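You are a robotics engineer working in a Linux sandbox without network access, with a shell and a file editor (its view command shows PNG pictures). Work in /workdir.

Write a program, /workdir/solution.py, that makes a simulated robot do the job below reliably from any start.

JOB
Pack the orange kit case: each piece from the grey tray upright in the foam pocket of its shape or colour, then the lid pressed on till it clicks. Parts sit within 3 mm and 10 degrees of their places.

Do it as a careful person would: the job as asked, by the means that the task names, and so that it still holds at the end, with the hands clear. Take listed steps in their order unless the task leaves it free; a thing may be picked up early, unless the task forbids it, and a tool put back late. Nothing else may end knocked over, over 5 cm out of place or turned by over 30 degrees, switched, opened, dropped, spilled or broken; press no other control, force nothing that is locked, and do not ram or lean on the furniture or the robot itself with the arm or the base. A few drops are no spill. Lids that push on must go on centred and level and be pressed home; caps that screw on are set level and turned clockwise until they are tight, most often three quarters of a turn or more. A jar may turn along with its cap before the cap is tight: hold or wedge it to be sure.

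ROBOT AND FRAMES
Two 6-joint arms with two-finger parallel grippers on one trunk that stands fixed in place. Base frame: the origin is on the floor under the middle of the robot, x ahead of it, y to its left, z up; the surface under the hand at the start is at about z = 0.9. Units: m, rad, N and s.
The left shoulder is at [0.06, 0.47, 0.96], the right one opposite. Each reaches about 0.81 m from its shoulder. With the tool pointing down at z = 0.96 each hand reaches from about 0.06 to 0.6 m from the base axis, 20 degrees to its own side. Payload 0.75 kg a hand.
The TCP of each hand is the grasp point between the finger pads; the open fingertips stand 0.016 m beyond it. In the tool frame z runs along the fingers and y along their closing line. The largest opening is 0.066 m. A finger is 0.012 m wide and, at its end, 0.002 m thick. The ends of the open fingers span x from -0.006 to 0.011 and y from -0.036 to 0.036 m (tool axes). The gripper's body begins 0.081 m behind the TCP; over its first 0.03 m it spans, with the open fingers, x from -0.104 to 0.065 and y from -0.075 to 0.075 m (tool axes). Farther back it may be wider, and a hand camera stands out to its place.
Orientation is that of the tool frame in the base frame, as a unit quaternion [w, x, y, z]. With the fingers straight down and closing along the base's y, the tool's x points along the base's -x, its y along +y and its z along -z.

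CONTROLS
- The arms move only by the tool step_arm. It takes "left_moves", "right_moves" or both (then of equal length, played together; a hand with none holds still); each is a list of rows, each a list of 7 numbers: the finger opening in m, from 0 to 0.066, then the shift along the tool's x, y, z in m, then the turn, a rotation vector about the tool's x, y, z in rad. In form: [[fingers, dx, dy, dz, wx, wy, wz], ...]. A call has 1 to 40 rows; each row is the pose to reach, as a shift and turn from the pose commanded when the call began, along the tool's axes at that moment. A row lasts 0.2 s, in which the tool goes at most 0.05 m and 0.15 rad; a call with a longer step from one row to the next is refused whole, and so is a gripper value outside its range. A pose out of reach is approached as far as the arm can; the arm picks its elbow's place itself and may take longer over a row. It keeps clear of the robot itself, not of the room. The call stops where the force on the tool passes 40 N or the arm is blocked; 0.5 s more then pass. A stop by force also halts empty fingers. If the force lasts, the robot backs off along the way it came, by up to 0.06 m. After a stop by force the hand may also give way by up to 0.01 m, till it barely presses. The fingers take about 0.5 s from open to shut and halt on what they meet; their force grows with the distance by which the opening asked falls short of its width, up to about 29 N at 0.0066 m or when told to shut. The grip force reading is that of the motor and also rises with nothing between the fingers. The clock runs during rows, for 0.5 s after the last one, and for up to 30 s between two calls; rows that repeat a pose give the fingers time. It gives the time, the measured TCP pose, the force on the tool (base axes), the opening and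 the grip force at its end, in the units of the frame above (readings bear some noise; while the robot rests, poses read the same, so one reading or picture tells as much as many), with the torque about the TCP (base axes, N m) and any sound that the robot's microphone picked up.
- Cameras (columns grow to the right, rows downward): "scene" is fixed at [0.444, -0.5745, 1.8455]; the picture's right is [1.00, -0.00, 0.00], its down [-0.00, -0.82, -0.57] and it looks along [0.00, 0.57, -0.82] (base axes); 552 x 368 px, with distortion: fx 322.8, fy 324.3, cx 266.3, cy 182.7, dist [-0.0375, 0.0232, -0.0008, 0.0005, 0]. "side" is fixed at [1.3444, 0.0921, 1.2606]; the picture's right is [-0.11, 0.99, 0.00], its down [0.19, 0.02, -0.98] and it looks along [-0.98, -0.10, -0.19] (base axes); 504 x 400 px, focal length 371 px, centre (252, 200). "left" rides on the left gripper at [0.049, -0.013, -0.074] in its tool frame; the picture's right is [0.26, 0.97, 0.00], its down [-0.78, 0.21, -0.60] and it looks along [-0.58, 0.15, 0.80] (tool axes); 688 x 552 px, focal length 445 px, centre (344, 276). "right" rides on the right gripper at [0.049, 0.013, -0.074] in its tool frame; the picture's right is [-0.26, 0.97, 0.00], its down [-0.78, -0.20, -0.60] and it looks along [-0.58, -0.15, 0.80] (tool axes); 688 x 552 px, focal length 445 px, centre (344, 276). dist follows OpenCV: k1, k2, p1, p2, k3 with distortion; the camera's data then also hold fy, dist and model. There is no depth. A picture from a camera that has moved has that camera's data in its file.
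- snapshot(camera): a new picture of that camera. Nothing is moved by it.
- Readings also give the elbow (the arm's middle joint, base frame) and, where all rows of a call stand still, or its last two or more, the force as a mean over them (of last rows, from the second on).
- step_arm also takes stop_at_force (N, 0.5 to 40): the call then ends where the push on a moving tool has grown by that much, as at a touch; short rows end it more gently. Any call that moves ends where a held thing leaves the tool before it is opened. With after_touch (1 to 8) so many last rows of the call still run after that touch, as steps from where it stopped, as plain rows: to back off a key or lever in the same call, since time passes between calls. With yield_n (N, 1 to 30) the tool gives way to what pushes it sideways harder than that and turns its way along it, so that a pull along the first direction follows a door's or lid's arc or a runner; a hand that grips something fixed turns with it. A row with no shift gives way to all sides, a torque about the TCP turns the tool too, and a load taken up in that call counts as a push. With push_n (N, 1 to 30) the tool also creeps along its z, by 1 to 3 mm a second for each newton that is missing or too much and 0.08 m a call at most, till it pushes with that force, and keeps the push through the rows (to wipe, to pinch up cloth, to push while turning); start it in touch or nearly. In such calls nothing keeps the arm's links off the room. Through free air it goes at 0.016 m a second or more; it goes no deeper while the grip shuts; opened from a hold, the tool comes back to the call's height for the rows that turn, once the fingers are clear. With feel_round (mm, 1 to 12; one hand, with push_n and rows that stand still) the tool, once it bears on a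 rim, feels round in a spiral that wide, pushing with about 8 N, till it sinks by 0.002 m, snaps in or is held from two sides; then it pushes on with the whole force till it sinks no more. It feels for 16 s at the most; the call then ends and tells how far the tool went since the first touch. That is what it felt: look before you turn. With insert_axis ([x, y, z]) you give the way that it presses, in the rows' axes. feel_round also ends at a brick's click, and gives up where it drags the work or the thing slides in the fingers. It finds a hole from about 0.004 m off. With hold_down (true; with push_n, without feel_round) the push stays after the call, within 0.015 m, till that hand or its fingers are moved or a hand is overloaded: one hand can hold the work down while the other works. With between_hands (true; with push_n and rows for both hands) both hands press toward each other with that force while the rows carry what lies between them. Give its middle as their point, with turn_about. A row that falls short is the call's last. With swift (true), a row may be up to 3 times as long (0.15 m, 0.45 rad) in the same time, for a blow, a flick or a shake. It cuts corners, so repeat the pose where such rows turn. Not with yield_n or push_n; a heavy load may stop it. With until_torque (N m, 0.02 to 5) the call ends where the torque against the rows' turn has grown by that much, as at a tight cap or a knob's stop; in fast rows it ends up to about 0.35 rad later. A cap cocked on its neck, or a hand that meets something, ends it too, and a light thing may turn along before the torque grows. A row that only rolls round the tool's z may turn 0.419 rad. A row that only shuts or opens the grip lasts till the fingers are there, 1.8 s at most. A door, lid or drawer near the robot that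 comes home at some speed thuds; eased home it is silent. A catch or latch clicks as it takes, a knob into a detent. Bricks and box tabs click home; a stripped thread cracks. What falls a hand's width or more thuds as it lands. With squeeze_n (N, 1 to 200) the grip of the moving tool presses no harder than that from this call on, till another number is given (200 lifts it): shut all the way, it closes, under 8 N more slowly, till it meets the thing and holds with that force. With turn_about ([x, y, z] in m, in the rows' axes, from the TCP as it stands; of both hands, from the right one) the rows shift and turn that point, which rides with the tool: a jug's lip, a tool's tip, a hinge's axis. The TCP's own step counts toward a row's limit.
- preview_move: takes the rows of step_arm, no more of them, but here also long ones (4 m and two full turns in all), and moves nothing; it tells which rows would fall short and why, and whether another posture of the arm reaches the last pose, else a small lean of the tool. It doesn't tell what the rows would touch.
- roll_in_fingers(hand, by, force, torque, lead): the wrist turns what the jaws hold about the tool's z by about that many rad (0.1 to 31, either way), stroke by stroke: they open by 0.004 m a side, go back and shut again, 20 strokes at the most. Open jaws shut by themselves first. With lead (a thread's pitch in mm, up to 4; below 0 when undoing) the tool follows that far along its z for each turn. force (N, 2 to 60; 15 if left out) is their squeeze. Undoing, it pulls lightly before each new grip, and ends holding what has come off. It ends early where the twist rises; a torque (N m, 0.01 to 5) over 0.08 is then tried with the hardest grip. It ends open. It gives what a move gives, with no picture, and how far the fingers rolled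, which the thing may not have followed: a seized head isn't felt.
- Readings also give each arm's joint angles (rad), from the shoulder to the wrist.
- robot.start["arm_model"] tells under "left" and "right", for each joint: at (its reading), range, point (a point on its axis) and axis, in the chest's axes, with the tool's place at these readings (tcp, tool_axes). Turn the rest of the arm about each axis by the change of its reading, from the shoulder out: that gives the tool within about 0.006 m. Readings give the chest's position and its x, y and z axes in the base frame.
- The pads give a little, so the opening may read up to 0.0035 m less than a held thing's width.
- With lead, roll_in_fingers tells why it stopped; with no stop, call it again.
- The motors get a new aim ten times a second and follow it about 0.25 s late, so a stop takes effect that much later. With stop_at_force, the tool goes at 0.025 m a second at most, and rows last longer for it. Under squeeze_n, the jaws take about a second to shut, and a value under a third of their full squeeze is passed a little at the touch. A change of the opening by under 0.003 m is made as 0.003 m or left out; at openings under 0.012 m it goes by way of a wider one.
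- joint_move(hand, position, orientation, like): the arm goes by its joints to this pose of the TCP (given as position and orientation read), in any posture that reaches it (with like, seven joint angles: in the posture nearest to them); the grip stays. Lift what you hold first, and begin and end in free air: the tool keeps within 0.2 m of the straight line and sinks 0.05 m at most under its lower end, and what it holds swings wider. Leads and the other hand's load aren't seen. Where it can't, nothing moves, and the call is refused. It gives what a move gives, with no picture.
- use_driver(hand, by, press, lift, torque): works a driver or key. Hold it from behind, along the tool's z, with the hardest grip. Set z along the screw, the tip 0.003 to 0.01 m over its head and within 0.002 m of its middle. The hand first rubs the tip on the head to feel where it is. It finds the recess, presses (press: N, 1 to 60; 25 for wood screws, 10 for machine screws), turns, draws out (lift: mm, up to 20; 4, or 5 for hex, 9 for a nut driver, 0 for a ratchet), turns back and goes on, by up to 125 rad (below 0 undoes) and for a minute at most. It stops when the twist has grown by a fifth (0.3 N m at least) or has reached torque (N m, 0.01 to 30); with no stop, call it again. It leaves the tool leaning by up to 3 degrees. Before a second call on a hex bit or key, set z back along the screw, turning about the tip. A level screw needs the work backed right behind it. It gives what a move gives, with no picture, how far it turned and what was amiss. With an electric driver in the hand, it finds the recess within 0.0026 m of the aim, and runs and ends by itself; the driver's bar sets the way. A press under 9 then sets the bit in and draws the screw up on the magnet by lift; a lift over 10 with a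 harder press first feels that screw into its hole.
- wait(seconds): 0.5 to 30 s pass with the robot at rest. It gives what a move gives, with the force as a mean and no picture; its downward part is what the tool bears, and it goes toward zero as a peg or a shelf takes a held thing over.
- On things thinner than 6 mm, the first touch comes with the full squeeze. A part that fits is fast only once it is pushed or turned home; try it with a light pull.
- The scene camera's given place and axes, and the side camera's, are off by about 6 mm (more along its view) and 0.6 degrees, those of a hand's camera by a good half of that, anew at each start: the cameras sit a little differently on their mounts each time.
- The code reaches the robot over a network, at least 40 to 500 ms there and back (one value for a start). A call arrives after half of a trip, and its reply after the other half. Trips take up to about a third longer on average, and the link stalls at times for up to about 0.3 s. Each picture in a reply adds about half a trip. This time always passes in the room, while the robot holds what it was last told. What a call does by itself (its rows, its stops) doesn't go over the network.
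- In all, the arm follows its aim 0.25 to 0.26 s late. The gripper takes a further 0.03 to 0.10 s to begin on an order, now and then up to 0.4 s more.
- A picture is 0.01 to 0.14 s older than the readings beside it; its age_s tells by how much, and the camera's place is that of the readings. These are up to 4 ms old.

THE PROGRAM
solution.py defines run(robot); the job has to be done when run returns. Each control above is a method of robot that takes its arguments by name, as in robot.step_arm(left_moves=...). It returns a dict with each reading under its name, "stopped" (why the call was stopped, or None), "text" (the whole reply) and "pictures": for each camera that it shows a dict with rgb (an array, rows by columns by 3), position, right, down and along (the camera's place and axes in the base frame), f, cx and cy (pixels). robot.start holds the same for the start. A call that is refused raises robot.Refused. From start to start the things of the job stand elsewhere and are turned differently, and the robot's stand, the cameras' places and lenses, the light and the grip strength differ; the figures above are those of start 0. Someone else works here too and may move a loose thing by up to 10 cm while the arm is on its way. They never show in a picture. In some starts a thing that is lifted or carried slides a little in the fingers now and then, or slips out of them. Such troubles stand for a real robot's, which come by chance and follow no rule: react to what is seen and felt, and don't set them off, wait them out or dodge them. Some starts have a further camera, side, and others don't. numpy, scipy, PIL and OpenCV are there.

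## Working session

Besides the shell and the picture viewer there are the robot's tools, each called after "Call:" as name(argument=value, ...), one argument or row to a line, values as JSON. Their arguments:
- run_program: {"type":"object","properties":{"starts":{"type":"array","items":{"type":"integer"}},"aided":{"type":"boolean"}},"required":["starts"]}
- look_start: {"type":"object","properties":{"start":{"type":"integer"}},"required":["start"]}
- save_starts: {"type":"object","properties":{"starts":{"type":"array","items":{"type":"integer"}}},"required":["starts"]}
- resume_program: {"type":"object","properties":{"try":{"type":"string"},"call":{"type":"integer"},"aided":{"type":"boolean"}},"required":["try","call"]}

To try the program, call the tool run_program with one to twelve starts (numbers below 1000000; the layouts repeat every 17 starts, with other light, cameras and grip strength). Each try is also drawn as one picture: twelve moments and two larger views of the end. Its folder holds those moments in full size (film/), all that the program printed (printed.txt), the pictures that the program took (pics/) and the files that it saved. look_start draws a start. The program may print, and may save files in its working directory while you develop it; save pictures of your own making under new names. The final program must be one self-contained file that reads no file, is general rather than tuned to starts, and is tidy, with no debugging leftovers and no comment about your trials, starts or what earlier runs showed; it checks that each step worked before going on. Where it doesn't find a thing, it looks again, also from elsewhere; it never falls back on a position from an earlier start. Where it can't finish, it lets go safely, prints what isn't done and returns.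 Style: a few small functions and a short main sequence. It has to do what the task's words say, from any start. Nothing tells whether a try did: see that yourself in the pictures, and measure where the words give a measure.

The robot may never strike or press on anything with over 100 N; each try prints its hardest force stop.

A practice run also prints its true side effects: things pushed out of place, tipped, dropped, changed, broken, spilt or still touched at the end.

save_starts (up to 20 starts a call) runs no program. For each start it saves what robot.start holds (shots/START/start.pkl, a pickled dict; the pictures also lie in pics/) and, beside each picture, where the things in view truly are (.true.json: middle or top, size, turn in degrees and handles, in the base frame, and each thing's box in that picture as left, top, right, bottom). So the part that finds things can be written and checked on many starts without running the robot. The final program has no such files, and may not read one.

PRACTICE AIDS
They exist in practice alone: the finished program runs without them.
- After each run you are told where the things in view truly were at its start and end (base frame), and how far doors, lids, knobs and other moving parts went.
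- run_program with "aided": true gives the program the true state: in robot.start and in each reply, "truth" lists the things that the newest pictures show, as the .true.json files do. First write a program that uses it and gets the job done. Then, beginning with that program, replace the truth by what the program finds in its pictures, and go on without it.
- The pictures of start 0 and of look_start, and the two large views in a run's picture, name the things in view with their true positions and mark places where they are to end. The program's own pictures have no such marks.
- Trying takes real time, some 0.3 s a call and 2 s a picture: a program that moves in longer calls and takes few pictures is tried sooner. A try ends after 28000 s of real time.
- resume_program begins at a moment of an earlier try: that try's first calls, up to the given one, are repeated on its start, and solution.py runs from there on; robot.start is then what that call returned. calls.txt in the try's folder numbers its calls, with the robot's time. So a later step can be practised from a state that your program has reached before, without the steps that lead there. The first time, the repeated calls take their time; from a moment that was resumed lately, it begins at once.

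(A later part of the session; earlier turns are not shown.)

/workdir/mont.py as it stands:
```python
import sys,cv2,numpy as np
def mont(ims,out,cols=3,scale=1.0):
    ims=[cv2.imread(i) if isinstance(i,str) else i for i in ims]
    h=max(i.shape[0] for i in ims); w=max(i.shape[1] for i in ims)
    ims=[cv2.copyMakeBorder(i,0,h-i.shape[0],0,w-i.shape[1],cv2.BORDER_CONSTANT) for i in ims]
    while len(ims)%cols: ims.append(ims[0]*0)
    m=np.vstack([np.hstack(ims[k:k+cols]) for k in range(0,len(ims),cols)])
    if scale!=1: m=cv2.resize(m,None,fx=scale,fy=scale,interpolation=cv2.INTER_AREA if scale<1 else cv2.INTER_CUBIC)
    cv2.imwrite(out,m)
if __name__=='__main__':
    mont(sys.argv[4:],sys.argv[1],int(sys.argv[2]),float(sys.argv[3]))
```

View /workdir/v/a.png

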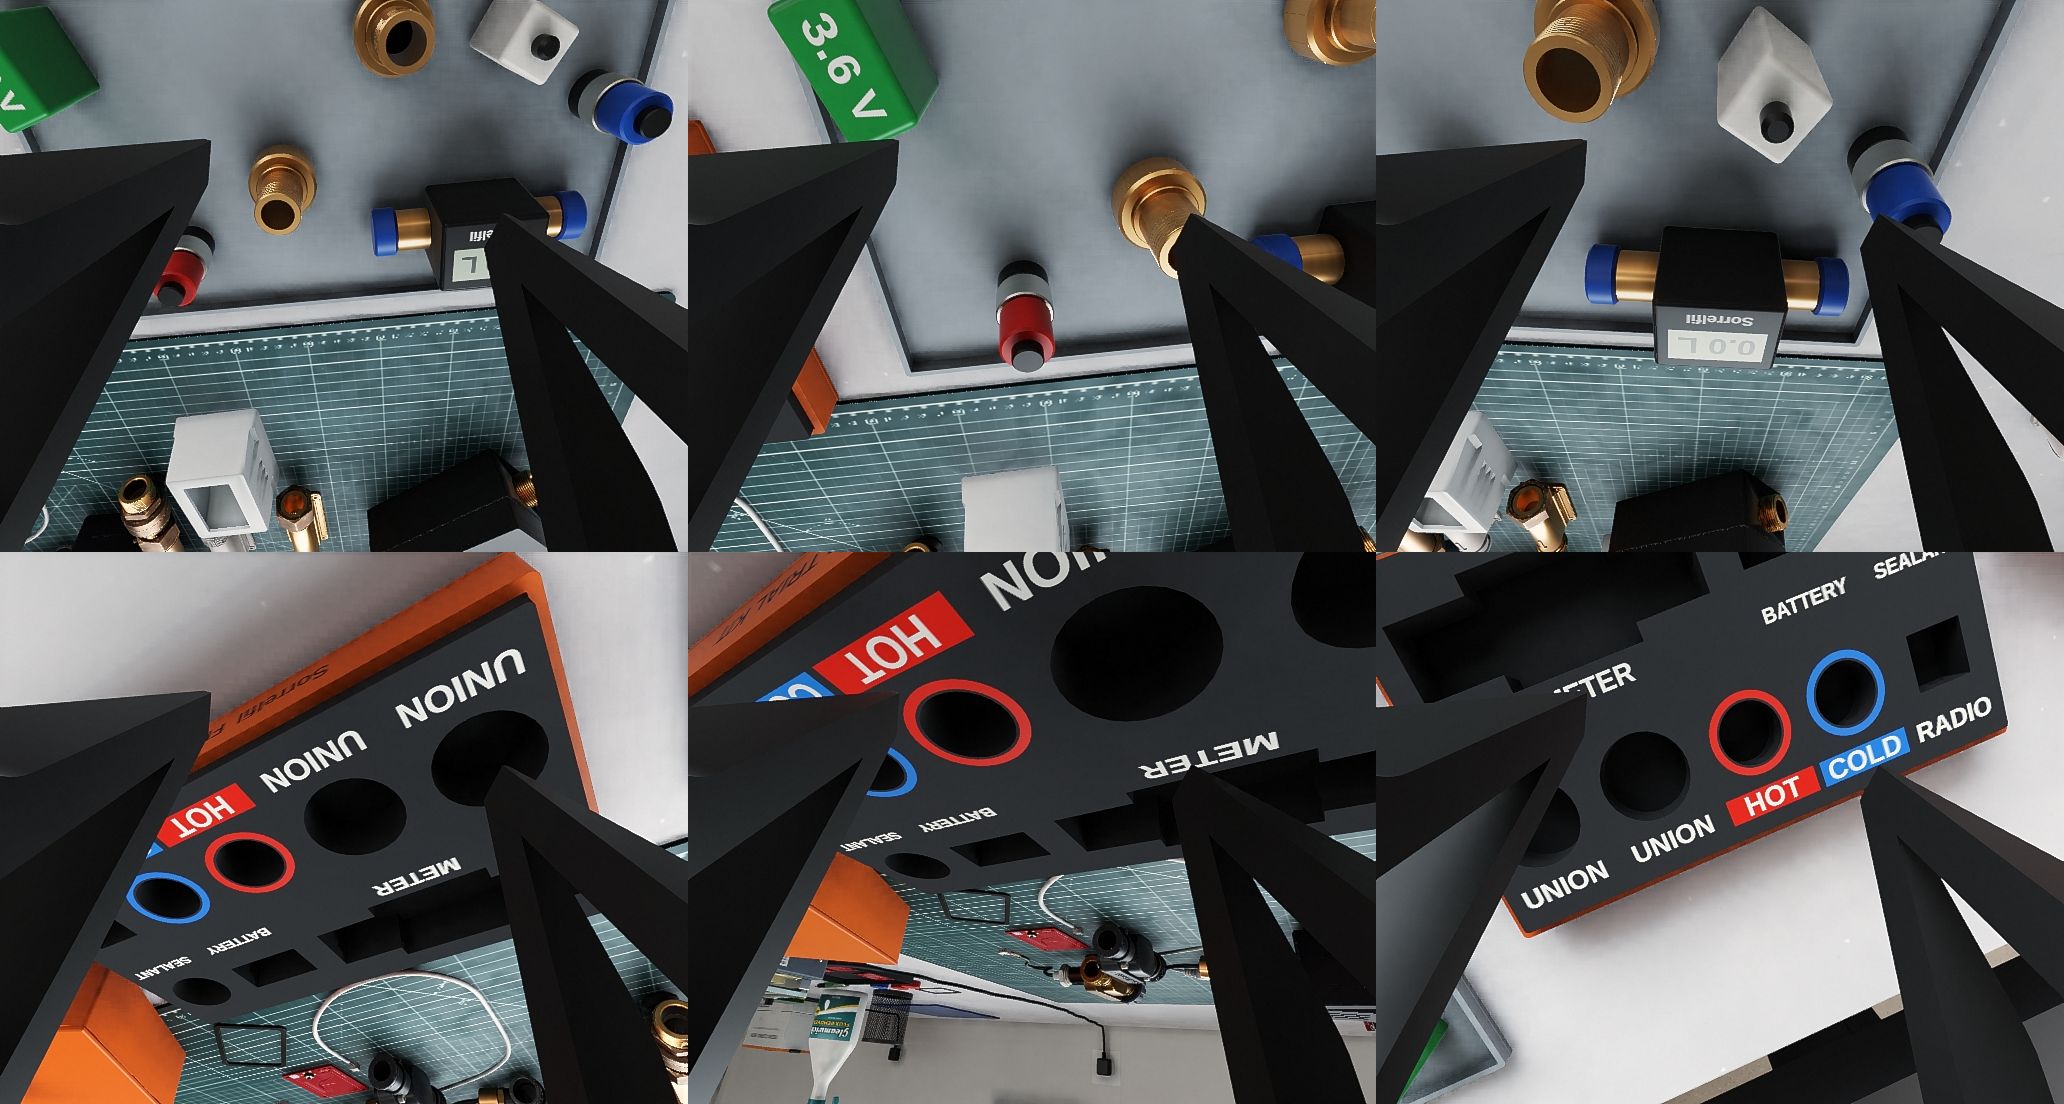

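View /workdir/v/b.png

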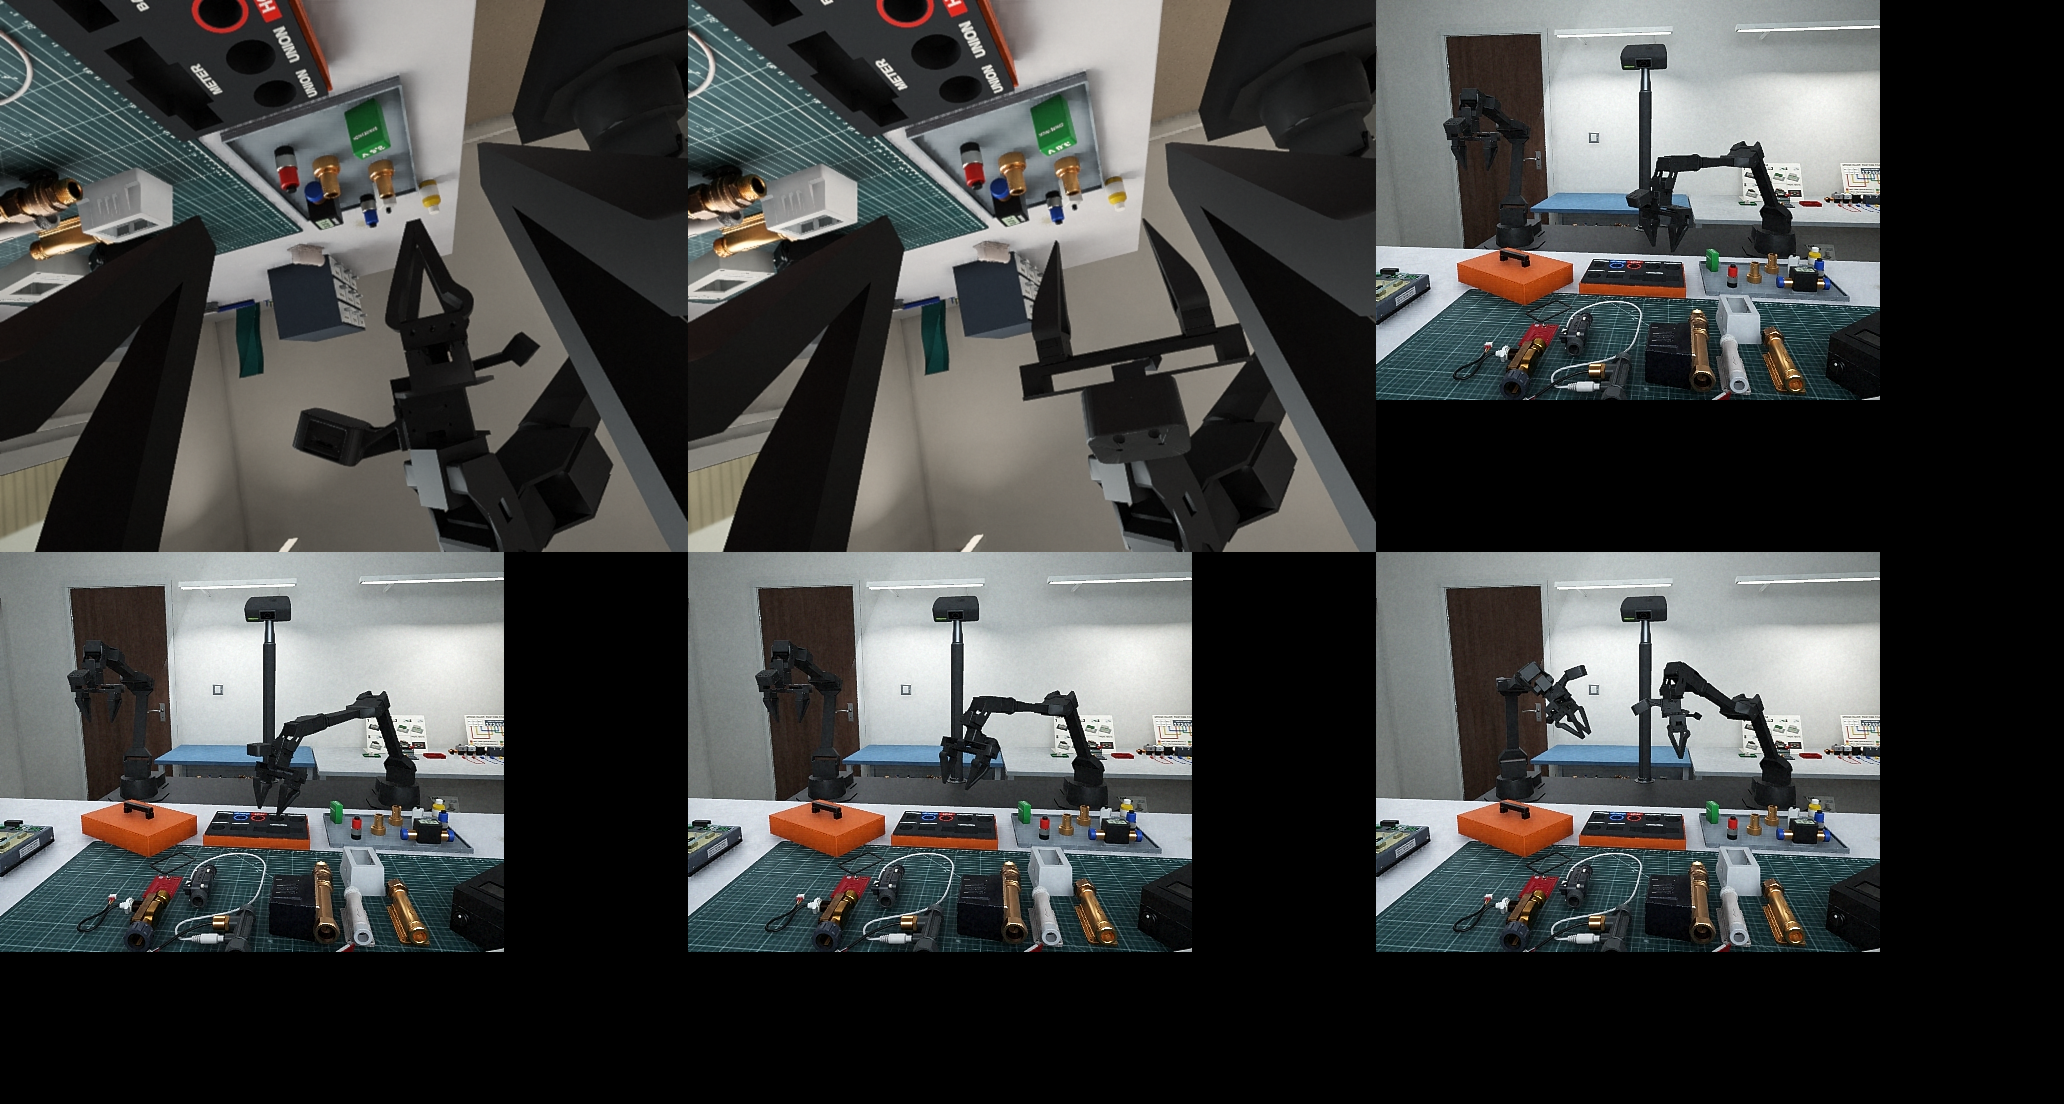

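```bash
mkdir -p /workdir/dev; cd /workdir/dev; cat > kin.py <<'EOF'
import numpy as np
from scipy.spatial.transform import Rotation as Rot
SIDE={'left':-1,'right':1}
def rx(a): c,s=np.cos(a),np.sin(a); return np.array([[1,0,0],[0,c,-s],[0,s,c]])
def ry(a): c,s=np.cos(a),np.sin(a); return np.array([[c,0,s],[0,1,0],[-s,0,c]])
def rz(a): c,s=np.cos(a),np.sin(a); return np.array([[c,-s,0],[s,c,0],[0,0,1]])
def pose(R=np.eye(3),p=(0,0,0)):
    T=np.eye(4); T[:3,:3]=R; T[:3,3]=p; return T
UP=np.hypot(.3,.06); OFF=np.arctan2(.06,.3); FORE=.3; HAND=.1997
R0=ry(np.pi/2)
LIM=np.array([[-3.054,3.054],[-1.815,1.2217],[.035,3.106],[-3.054,3.054],[-1.8326,2.199],[-3.054,3.054]])
def fk(h,q):
    s=SIDE[h]; B=rz(s*q[0]); F=B@ry(q[1]+q[2]-np.pi/2)
    w=np.array([.06,-s*.47,.96])+B@ry(q[1])@[.06,0,.3]+F[:,0]*FORE
    R=F@rx(s*q[3])@ry(q[4])@rx(s*q[5])@R0
    return pose(R,w+HAND*R[:,2])
def ik(h,T):
    s=SIDE[h]; w=T[:3,3]-HAND*T[:3,2]-[.06,-s*.47,.96]
    d=np.linalg.norm(w)
    if d>UP+FORE: return None
    az=np.arctan2(w[1],w[0]); bend=np.arccos((d*d-UP*UP-FORE**2)/(2*UP*FORE))
    q2=np.arctan2(np.hypot(w[0],w[1]),w[2])-np.arctan2(FORE*np.sin(bend),UP+FORE*np.cos(bend))-OFF
    q3=bend+OFF
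    M=(rz(az)@ry(q2+q3-np.pi/2)).T@T[:3,:3]@R0.T
    q5=np.arccos(np.clip(M[0,0],-1,1)); q4=np.arctan2(M[1,0],-M[2,0]); q6=np.arctan2(M[0,1],M[0,2])
    q=np.array([s*az,q2,q3,s*q4,q5,s*q6])
    return q if np.all((q>=LIM[:,0])&(q<=LIM[:,1])) else None
def tool(yaw,tilt,roll=0):
    return rz(np.radians(yaw))@ry(-np.radians(tilt))@np.diag([-1.,1,-1])@rz(np.radians(roll))
def quat(R):
    q=Rot.from_matrix(R).as_quat(); return [float(q[3]),float(q[0]),float(q[1]),float(q[2])]
def readpose(r,h):
    q=r[h+'_orientation']; return pose(Rot.from_quat([q[1],q[2],q[3],q[0]]).as_matrix(),r[h+'_position'])
def joints(r,h): return np.delete(r[h+'_joint angles'],2)
def campose(p):
    R=np.array([p['right'],p['down'],p['along']]).T; u,_,v=np.linalg.svd(R); return pose(u@v,p['position'])
EOF
cat > t1.py <<'EOF'
from kin import *
import pickle,sys
np.set_printoptions(precision=4,suppress=True,linewidth=150)
log=pickle.load(open('../runs/003_start0/log.pkl','rb'))
print(log[0].keys())
for s in range(6):
  r=pickle.load(open(f'../shots/{s}/start.pkl','rb'))
  for h in SIDE:
    T=readpose(r,h); q=joints(r,h); F=fk(h,q)
    D=np.linalg.inv(T)@F
    C=np.linalg.inv(F)@campose(r['pictures'][h])
    print(h,D[:3,3],Rot.from_matrix(D[:3,:3]).as_rotvec(),ik(h,F)-q,C[:3,3],Rot.from_matrix(C[:3,:3]).as_rotvec())
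print(C)
EOF
python3 t1.py; ls -la --time-style=full-iso ../runs/003_start0 ../solution.py
```

```text
dict_keys(['stopped', 'text', 'taken', 'truth', 'pictures'])
left [-0.0003 -0.0003 -0.0002] [-0.0002  0.0001 -0.    ] [-0. -0.  0.  0.  0.  0.] [ 0.049  -0.0125 -0.074 ] [-0.5438 -0.4195  1.2634]
right [-0.0004 -0.     -0.0001] [ 0.0001 -0.0006  0.0004] [ 0.  0. -0.  0.  0.  0.] [ 0.0482  0.0126 -0.0733] [-0.4476 -0.5846  1.7582]
left [-0.0004 -0.0005 -0.0001] [ 0.001  -0.0007  0.0014] [-0. -0.  0.  0.  0. -0.] [ 0.049  -0.0123 -0.074 ] [-0.5454 -0.42    1.263 ]
right [ 0.      0.0002 -0.0001] [-0.0013  0.0004  0.001 ] [ 0. -0.  0. -0. -0.  0.] [ 0.0493  0.0128 -0.0732] [-0.4491 -0.5845  1.7604]
left [-0.0004 -0.0006 -0.0001] [0.0001 0.0009 0.0004] [ 0.  0. -0. -0.  0.  0.] [ 0.049  -0.0124 -0.0738] [-0.5451 -0.4183  1.2636]
right [0.0001 0.0003 0.0005] [ 0.0034  0.0018 -0.001 ] [ 0. -0.  0.  0. -0.  0.] [ 0.0492  0.0124 -0.0738] [-0.4497 -0.5822  1.7603]
left [ 0.     -0.0005 -0.0003] [ 0.0014 -0.0005  0.0004] [ 0. -0.  0.  0. -0.  0.] [ 0.0487 -0.0126 -0.074 ] [-0.545  -0.4195  1.2639]
right [0.0003 0.0008 0.0001] [-0.0011  0.0021 -0.002 ] [ 0.  0. -0.  0.  0.  0.] [ 0.0486  0.0116 -0.0731] [-0.4488 -0.5859  1.7625]
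left [-0.0003 -0.0001 -0.0001] [ 0.0002  0.0017 -0.001 ] [ 0. -0.  0. -0. -0. -0.] [ 0.0493 -0.0126 -0.0739] [-0.5446 -0.4203  1.263 ]
right [-0.0005  0.0002  0.0001] [-0.0001  0.0004 -0.0014] [ 0. -0.  0.  0. -0.  0.] [ 0.0495  0.0124 -0.0733] [-0.4496 -0.5838  1.7603]
left [-0.0002 -0.0003 -0.0006] [ 0.0003 -0.0005 -0.0002] [ 0.  0.  0.  0. -0.  0.] [ 0.0488 -0.0128 -0.0735] [-0.5433 -0.4181  1.2628]
right [-0.0002 -0.0004 -0.0001] [-0.0001 -0.0006 -0.0004] [ 0.  0. -0. -0.  0. -0.] [ 0.0488  0.0123 -0.0729] [-0.4487 -0.5837  1.7582]
[[-0.2554 -0.7752 -0.5777  0.0488]
 [ 0.9668 -0.2044 -0.1531  0.0123]
 [ 0.0006 -0.5977  0.8017 -0.0729]
 [ 0.      0.      0.      1.    ]]
-rw-r--r-- 1 agent agent 1889 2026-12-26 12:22:50.320431143 +0000 ../solution.py

../runs/003_start0:
total 15300
drwxr-xr-x 4 agent agent     4096 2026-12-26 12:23:42.521324230 +0000 .
drwxr-xr-x 4 agent agent     4096 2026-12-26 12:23:09.325323017 +0000 ..
-rw-r--r-- 1 agent agent      537 1970-01-01 00:00:00.000000000 +0000 calls.txt
drwxr-xr-x 2 agent agent     4096 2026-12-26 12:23:42.513324230 +0000 film
-rw-r--r-- 1 agent agent  1159407 1970-01-01 00:00:00.000000000 +0000 film.png
-rw-r--r-- 1 agent agent 14460425 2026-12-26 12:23:37.029324030 +0000 log.pkl
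drwxr-xr-x 2 agent agent     4096 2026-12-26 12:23:36.997616890 +0000 pics
-rw-r--r-- 1 agent agent    12857 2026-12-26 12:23:35.437785613 +0000 printed.txt
-rw-r--r-- 1 agent agent     1889 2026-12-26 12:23:09.330741329 +0000 solution.py
```

```bash
cd /workdir/dev; cat > exp.py <<'EOF'
from kin import *
import pickle
MOUNT={'left':pose(Rot.from_rotvec([-.5446,-.4193,1.2633]).as_matrix(),[.049,-.0127,-.0738]),
       'right':pose(Rot.from_rotvec([-.4487,-.5840,1.7600]).as_matrix(),[.049,.0127,-.0738])}
def view(h,target,dist,R,px=(344,200)):
    d=np.array([(px[0]-344)/445,(px[1]-276)/445,1]); d/=np.linalg.norm(d)
    M=MOUNT[h]
    return pose(R,np.array(target)-R@(M[:3,3]+M[:3,:3]@d*dist))
class Exp:
    def __init__(s,robot): s.robot=robot; s.log=[]; s.cmd={}; s.r=robot.start
    def jm(s,h,T,zmin=0.985):
        q=ik(h,T)
        if q is None or T[2,3]<zmin: print('skip',h,T[:3,3]); return False
        try: s.r=s.robot.joint_move(hand=h,position=[float(x) for x in T[:3,3]],orientation=quat(T[:3,:3]),like=[float(x) for x in np.insert(q,2,0)])
        except s.robot.Refused as e: print('REF',e); return False
        s.cmd[h]=T; return True
    def snap(s,c,tag=''):
        r=s.robot.snapshot(camera=c)
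        s.log.append(dict(cam=c,tag=tag,pic=r['pictures'][c],r={k:v for k,v in s.r.items() if k!='pictures'},cmd=dict(s.cmd),truth=r.get('truth')))
    def save(s): pickle.dump(s.log,open('log.pkl','wb'))
EOF
cd ..; cat > solution.py <<'EOF'
import sys; sys.path.insert(0,'/workdir/dev')
from exp import *
def run(robot):
    e=Exp(robot)
    tr={t['name']:np.array(t['centre']) for t in robot.start['truth']}
    c=tr['orange kit case']+[0,0,.015]
    for h,sg in (('right',1),('left',-1)):
        for yaw,tilt,roll,d,off in [(45,0,0,.25,0),(45,-15,0,.22,0),(45,15,0,.2,0),(0,0,0,.25,0),(90,0,0,.25,0),(45,40,160,.24,0),(45,40,-160,.24,0),(45,30,120,.2,0),(45,30,-120,.2,0),(45,20,80,.2,0),(45,20,-80,.2,0),(45,45,165,.16,.06),(45,45,-165,.16,-.06),(20,50,165,.2,0),(70,50,-165,.2,0)]:
            T=view(h,c+[0,off,0],d,tool(sg*yaw,tilt,roll),(344,150))
            if e.jm(h,T): e.r=robot.wait(seconds=0.5); e.snap(h,'case')
        if h=='right':
            l=tr['orange case lid']+[0,0,.02]
            for yaw,tilt,roll,d in [(20,0,0,.28),(20,25,0,.25),(-25,20,0,.25),(63,20,0,.22),(20,30,160,.25),(20,30,90,.16),(20,30,-90,.16),(-27,30,0,.15)]:
                if e.jm(h,view(h,l,d,tool(yaw,tilt,roll),(344,200)),1.0): e.r=robot.wait(seconds=0.5); e.snap(h,'lid')
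            e.jm(h,pose(tool(0,0),[.3,-.47,1.15]))
    h='left'
    for n,views in [('trial meter',[(0,20,0,.16),(-90,10,0,.16),(0,30,160,.16)]),('sealant bottle',[(0,15,0,.15),(-60,15,0,.15),(0,20,160,.16)]),('radio module',[(30,15,0,.15),(-80,15,0,.15)]),('spare battery pack',[(0,15,0,.15),(-80,15,0,.15),(-30,20,160,.16)]),('hot line transmitter',[(-80,15,0,.15),(20,20,0,.15)])]:
        for yaw,tilt,roll,d in views:
            if e.jm(h,view(h,tr[n],d,tool(yaw,tilt,roll),(344,150)),.978): e.r=robot.wait(seconds=0.5); e.snap(h,n)
    e.jm('left',pose(tool(0,0),[.40,.12,1.15]))
    e.jm('right',view('right',[.40,.12,1.21],.28,tool(90,55),(344,200))); 
    for yaw in (0,-90,90,-45,45):
        e.jm('left',pose(tool(yaw,0),[.40,.12,1.15])); e.snap('right','grip')
    e.save()
EOF
```

```text
(no output)
```

Call:
run_program(
  starts=[0],
  aided=true,
)

```text
start 0: the program ran to its end; ended at 153 s after 121 calls; force stops 0; side effects: tc union0 is still touched; picture: runs/004_start0/film.png
truly, at the start (base frame, m): trial meter middle [0.52, 0.402, 0.927], turned -90.0 degrees; spare battery pack middle [0.423, 0.212, 0.929], turned 16.0 degrees; sealant bottle middle [0.364, 0.484, 0.926], turned 164.0 degrees; pipe union middle [0.488, 0.303, 0.927], turned 18.0 degrees; pipe union middle [0.425, 0.36, 0.927], turned 96.0 degrees; hot line transmitter middle [0.523, 0.246, 0.93], turned 139.0 degrees; cold line transmitter middle [0.461, 0.458, 0.93], turned 98.0 degrees; radio module middle [0.43, 0.41, 0.93], turned 149.0 degrees; orange case lid middle [0.541, -0.264, 0.938], turned 63.0 degrees; kit goods tray middle [0.475, 0.332, 0.905], turned -90.0 degrees; flash button middle [0.627, -0.543, 0.943], slid to -0.0 (shut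 0.0, open 0.002); orange kit case middle [0.515, 0.02, 0.915], turned -90.0 degrees; programmer lid middle [0.7, -0.5, 0.959], turned to -0.0 degrees (shut 0.0, open 105.0)
truly, at the end (base frame, m): trial meter middle [0.494, 0.374, 0.927], turned -115.0 degrees; spare battery pack middle [0.423, 0.212, 0.929], turned 17.0 degrees; sealant bottle middle [0.363, 0.484, 0.926], turned 164.0 degrees; pipe union middle [0.481, 0.289, 0.941], turned 20.0 degrees; pipe union middle [0.401, 0.249, 0.927], turned 23.0 degrees; hot line transmitter middle [0.424, 0.273, 0.916], turned 13.0 degrees; cold line transmitter middle [0.492, 0.43, 0.93], turned 151.0 degrees; radio module middle [0.41, 0.387, 0.93], turned 79.0 degrees; orange case lid middle [0.541, -0.264, 0.938], turned 63.0 degrees; kit goods tray middle [0.475, 0.332, 0.905], turned -90.0 degrees; printed meter cover middle [0.715, 0.223, 0.928], turned 3.0 degrees; orange kit case middle [0.516, 0.025, 0.915], turned -91.0 degrees; brass check valve middle [0.755, 0.15, 0.925], turned 92.0 degrees; brass union nut middle [0.775, 0.269, 0.926], turned to 0.0 degrees (shut 0.0, open 360.0); flanged brass meter body middle [0.827, 0.268, 0.921], turned 45.0 degrees; white printed meter body middle [0.843, 0.194, 0.921], turned 43.0 degrees
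truly, parts that move: flash button slides from 0 (shut) to 2 (open) mm: -0 at the start, -0 to -0 on the way, -0 at the end; programmer lid turns from 0 (shut) to 105 (open) degrees: -0 at the start, -0 to -0 on the way, -0 at the end; brass union nut turns from 0 (shut) to 360 (open) degrees: 0 at the start, 0 to 0 on the way, 0 at the end; logger rocker switch turns from -11 (shut) to 11 (open) degrees: -11 at the start, -11 to -11 on the way, -11 at the end; spacers drawer slides from 0 (shut) to 105 (open) mm: 0 at the start, 0 to 0 on the way, 0 at the end; back nuts drawer slides from 0 (shut) to 105 (open) mm: 0 at the start, 0 to 0 on the way, 0 at the end; spare drawer slides from 0 (shut) to 105 (open) mm: 0 at the start, 0 to 0 on the way, 0 at the end
skip right [4.81461778e-01 9.80121855e-04 1.08975576e+00]
skip right [0.51547619 0.03109707 1.0641832 ]
skip right [ 0.47668675 -0.01029068  1.0340341 ]
skip right [0.47783581 0.03026602 1.08975576]
skip right [ 0.50473398 -0.01716419  1.08975576]
skip right [0.4744971  0.00864916 1.03695418]
skip right [ 0.49483183 -0.02653402  1.0331327 ]
skip right [0.4806288  0.04514839 0.98807367]
skip left [0.48157495 0.03914078 1.08976996]
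skip left [0.51557818 0.00900692 1.06419651]
skip left [0.47783035 0.00989949 1.08976996]
skip left [0.50489949 0.05716965 1.08976996]
skip left [0.48230001 0.11753549 0.98737046]
skip left [0.4  0.12 1.15]
skip left [0.4  0.12 1.15]
skip left [0.4  0.12 1.15]
skip left [0.4  0.12 1.15]
skip left [0.4  0.12 1.15]
skip left [0.4  0.12 1.15]
```

```bash
cd /workdir; python3 -c "
import pickle,cv2,sys
sys.path.insert(0,'dev')
from mont import mont
L=pickle.load(open('runs/004_start0/log.pkl','rb'))
ims=[]
for i,l in enumerate(L):
    im=l['pic']['rgb'][...,::-1].copy(); cv2.putText(im,f'{i} {l[\"cam\"]}',(5,40),0,1.4,(0,255,255),3); ims.append(im)
    c=[t for t in l['truth'] if t['name']=='orange kit case']
    print(i,l['tag'],c and (c[0]['centre'],c[0]['yaw']),end='; ')
mont(ims,'v/a.png',7,0.42)
"
```

```text
0 case ([0.515, 0.02, 0.915], -90.0); 1 case ([0.515, 0.02, 0.915], -90.0); 2 case ([0.515, 0.02, 0.915], -90.0); 3 case ([0.515, 0.02, 0.915], -90.0); 4 case ([0.515, 0.02, 0.915], -90.0); 5 case ([0.515, 0.02, 0.915], -90.0); 6 case ([0.515, 0.02, 0.915], -90.0); 7 lid ([0.515, 0.02, 0.915], -90.0); 8 lid ([0.515, 0.02, 0.915], -90.0); 9 lid ([0.515, 0.02, 0.915], -90.0); 10 lid ([0.515, 0.02, 0.915], -90.0); 11 lid ([0.515, 0.02, 0.915], -90.0); 12 lid ([0.515, 0.02, 0.915], -90.0); 13 lid ([0.515, 0.02, 0.915], -90.0); 14 lid ([0.515, 0.02, 0.915], -90.0); 15 case ([0.515, 0.02, 0.915], -90.0); 16 case ([0.515, 0.02, 0.915], -90.0); 17 case ([0.515, 0.02, 0.915], -90.0); 18 case ([0.515, 0.02, 0.915], -90.0); 19 case ([0.515, 0.02, 0.915], -90.0); 20 case ([0.515, 0.02, 0.915], -90.0); 21 case ([0.515, 0.02, 0.915], -90.0); 22 case ([0.515, 0.02, 0.915], -90.0); 23 case ([0.516, 0.025, 0.915], -91.0); 24 case ([0.516, 0.025, 0.915], -91.0); 25 trial meter [];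 26 trial meter []; 27 trial meter []; 28 sealant bottle []; 29 sealant bottle []; 30 sealant bottle []; 31 radio module ([0.516, 0.025, 0.915], -91.0); 32 radio module ([0.516, 0.025, 0.915], -91.0); 33 spare battery pack ([0.516, 0.025, 0.915], -91.0); 34 spare battery pack ([0.516, 0.025, 0.915], -91.0); 35 spare battery pack ([0.516, 0.025, 0.915], -91.0); 36 hot line transmitter ([0.516, 0.025, 0.915], -91.0); 37 hot line transmitter ([0.516, 0.025, 0.915], -91.0); 38 grip ([0.516, 0.025, 0.915], -91.0); 39 grip ([0.516, 0.025, 0.915], -91.0); 40 grip ([0.516, 0.025, 0.915], -91.0); 41 grip ([0.516, 0.025, 0.915], -91.0); 42 grip ([0.516, 0.025, 0.915], -91.0); 
```

View /workdir/v/a.png

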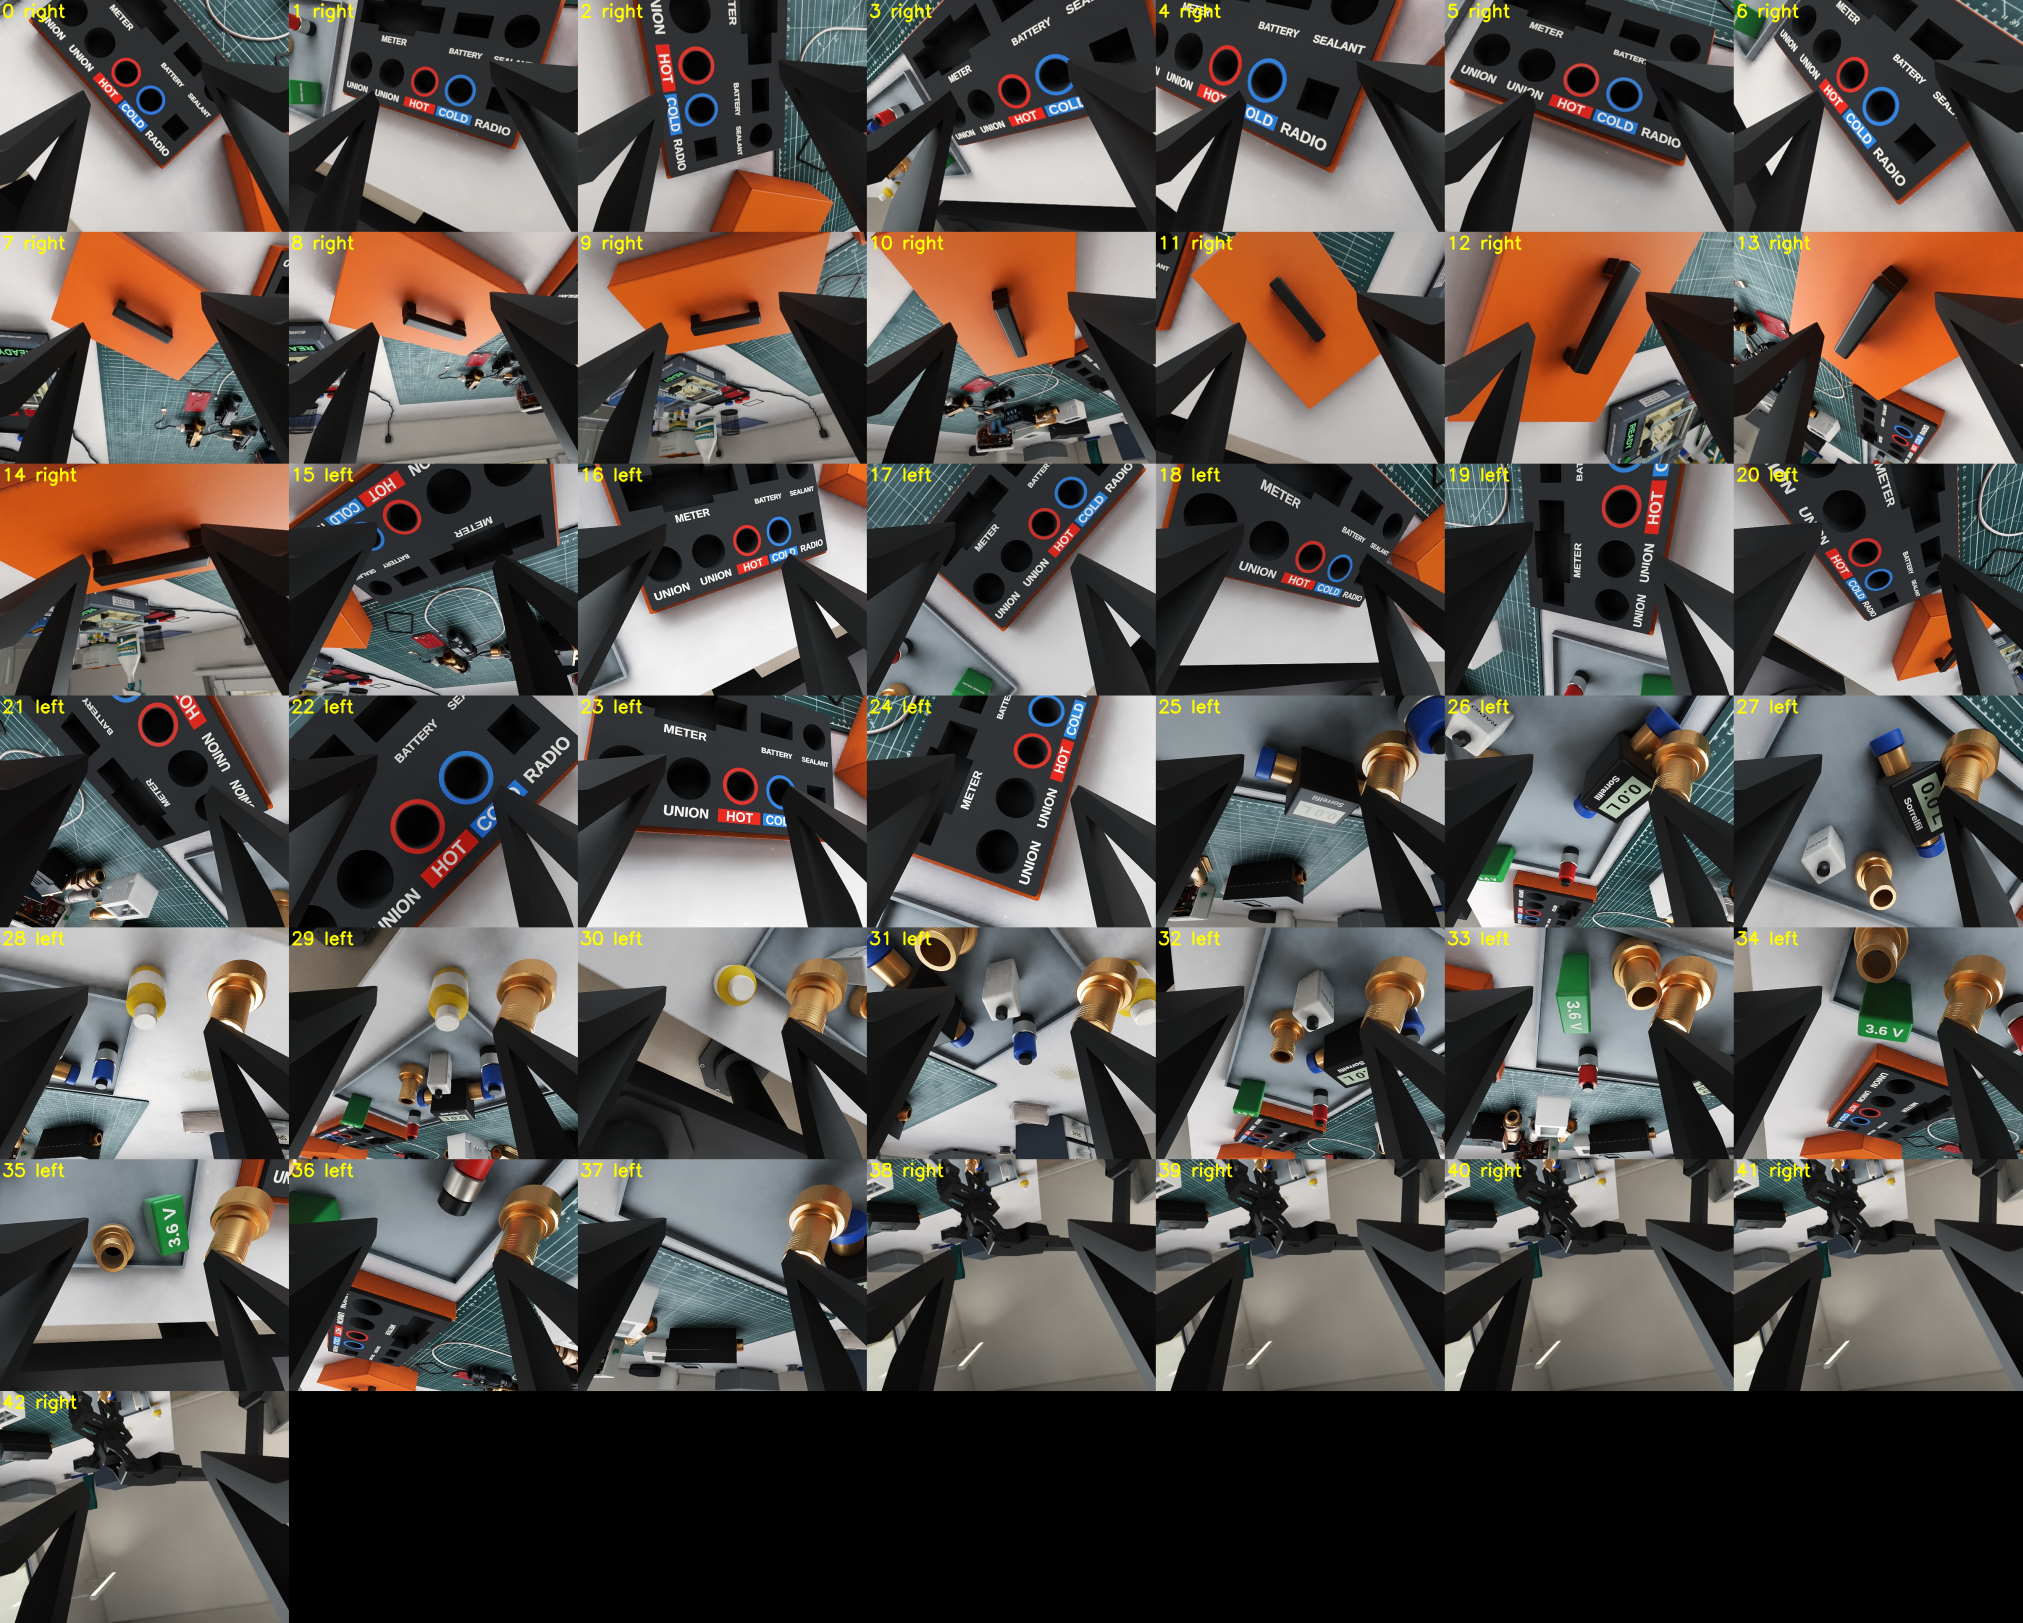

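```bash
cd /workdir/dev; cat > t2.py <<'EOF'
from kin import *
import pickle,cv2,sys
sys.path.insert(0,'..')
from mont import mont
from scipy.optimize import least_squares
np.set_printoptions(precision=4,suppress=True,linewidth=150)
L=pickle.load(open('../runs/004_start0/log.pkl','rb'))
L=[l for i,l in enumerate(L) if l['tag']=='case' and i<23]
K=np.array([[445.2,0,344],[0,445.2,276],[0,0,1]])
# case frame: x along -Y base (yaw -90), y along +X base, origin on foam top
CASE=pose(rz(-np.pi/2),[.515,.02,.93])
S=4000; W,H=1040,680
A=np.array([[1/S,0,-W/2/S],[0,-1/S,H/2/S],[0,0,1]])
def homog(C):
    M=np.linalg.inv(C)@CASE
    return K@M[:3][:,[0,1,3]]@A
def rect(l,C): return cv2.warpPerspective(l['pic']['rgb'][...,::-1],homog(C),(W,H),flags=cv2.WARP_INVERSE_MAP|cv2.INTER_LINEAR)
sift=cv2.SIFT_create(3000,contrastThreshold=0.02)
feats=[]
for l in L:
    C=campose(l['pic']); l['C']=C; im=rect(l,C)
    m=np.zeros((H,W),np.uint8); m[70:-70,90:-90]=255
    kp,de=sift.detectAndCompute(cv2.cvtColor(im,cv2.COLOR_BGR2GRAY),m)
    p=np.array([k.pt for k in kp]); px=cv2.perspectiveTransform(p[None],homog(C))[0]
    feats.append((p,px,de))
M=[]
for i in range(len(L)):
    for j in range(i):
        ms=cv2.BFMatcher().knnMatch(feats[i][2],feats[j][2],k=2)
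        ms=[(a.queryIdx,a.trainIdx) for a,b in ms if a.distance<.8*b.distance and np.linalg.norm(feats[i][0][a.queryIdx]-feats[j][0][a.trainIdx])<120]
        if len(ms)<15: continue
        ms=np.array(ms); Hh,inl=cv2.findHomography(feats[i][0][ms[:,0]],feats[j][0][ms[:,1]],cv2.RANSAC,2.)
        ms=ms[inl[:,0]>0]
        if len(ms)>=15: M.append((i,j,feats[i][1][ms[:,0]],feats[j][1][ms[:,1]]))
print(len(M),sum(len(m[2]) for m in M))
def cams(x): return [l['C']@pose(Rot.from_rotvec(d[:3]).as_matrix(),d[3:]) for l,d in zip(L,x.reshape(-1,6))]
def res(x):
    Hs=[homog(C) for C in cams(x)]; r=[]
    for i,j,a,b in M:
        r.append((cv2.perspectiveTransform(a[None],Hs[j]@np.linalg.inv(Hs[i]))[0]-b).ravel())
        r.append((cv2.perspectiveTransform(b[None],Hs[i]@np.linalg.inv(Hs[j]))[0]-a).ravel())
    r.append((x.reshape(-1,6)/[.05,.05,.05,.005,.005,.005]).ravel()*.5)
    return np.concatenate(r)
o=least_squares(res,np.zeros(6*len(L)),loss='soft_l1',f_scale=.5,x_scale=np.tile([1,1,1,.2,.2,.2],len(L)))
print(np.median(abs(o.fun))); 
for l,d in zip(L,o.x.reshape(-1,6)): print(l['cam'],np.degrees(d[:3]),d[3:]*1000)
Cs=cams(o.x); ims=np.array([rect(l,C) for l,C in zip(L,Cs)]).astype(float)
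ims[ims.sum(-1)==0]=np.nan
med=np.nanpercentile(ims,65,axis=0); med=np.nan_to_num(med)
cv2.imwrite('../v/mosaic.png',(255*(med/255)**.6).astype(np.uint8))
pickle.dump((L,Cs),open('case_ba.pkl','wb'))
EOF
time python3 t2.py 2>&1 | grep -v -i warn
```

```text
105 13052
0.10945495044592235
right [0.4491 0.3144 0.3194] [-2.689   0.5494 -4.9057]
right [0.3933 0.0737 0.0819] [-2.6563  2.1531 -3.5425]
right [-0.0658  0.7273  0.7673] [-1.5501 -1.2052 -5.4378]
right [ 0.5027 -0.1621  0.0572] [-1.4994  4.0945 -2.5658]
right [ 0.2095 -0.0313 -0.189 ] [-2.8514  1.7312 -3.7724]
right [ 0.8335 -0.5454 -0.3642] [-3.3103  3.9055 -5.6904]
right [-0.4118  0.3247  0.3916] [-1.4074  0.0192 -2.4604]
left [0.8954 2.5055 0.3754] [-1.993   0.0897  1.8729]
left [-1.1887 -2.3797 -1.2091] [-1.2431 -2.2191  4.276 ]
left [-2.4199 -1.6128 -0.6643] [-1.8592 -2.8998  5.1342]
left [ 0.789  -2.1247 -1.5458] [-1.4458 -1.4494  1.7677]
left [-3.0679 -0.1702 -0.1628] [-3.5925 -2.8611  5.1317]
left [ 2.2179 -0.5144 -1.2663] [-1.2505 -0.4239  0.2538]
left [-2.6914  1.6496  0.1688] [-3.6832 -1.3061  5.1769]
left [-2.044  -1.8844 -0.4655] [-1.5753 -2.8624  5.14  ]
real	1m17.662s
user	1m21.686s
sys	0m1.410s
```

View /workdir/v/mosaic.png

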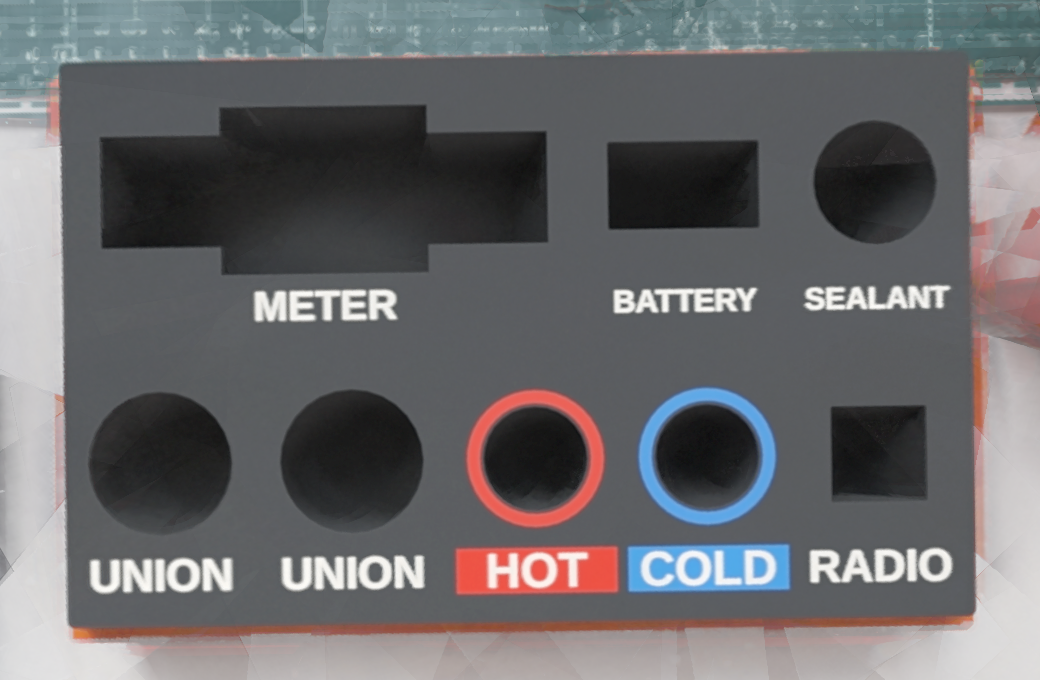

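```bash
cd /workdir; python3 -c "
import pickle,cv2,sys
sys.path.insert(0,'dev')
from mont import mont
L=pickle.load(open('runs/004_start0/log.pkl','rb'))
def c(i,x,y,r=110): 
    im=L[i]['pic']['rgb'][...,::-1]; im=cv2.copyMakeBorder(im,r,r,r,r,0); return cv2.resize(im[y:y+2*r,x:x+2*r],(440,440),interpolation=cv2.INTER_CUBIC)
def d(n,x,y,r=110):
    im=cv2.imread(f'runs/003_start0/pics/{n}_left.png'); im=cv2.copyMakeBorder(im,r,r,r,r,0); return cv2.resize(im[y:y+2*r,x:x+2*r],(440,440),interpolation=cv2.INTER_CUBIC)
mont([c(28,348,160,90),c(29,380,165,90),c(28,560,160,100),c(31,322,150,90),c(31,370,270,80),c(36,420,70,80),d('011',340,300,140),c(27,430,230,160),c(34,365,200,90),c(12,370,200,160),c(14,360,230,160),c(9,350,200,110)],'v/a.png',4,1)
"
```

```text
(no output)
```

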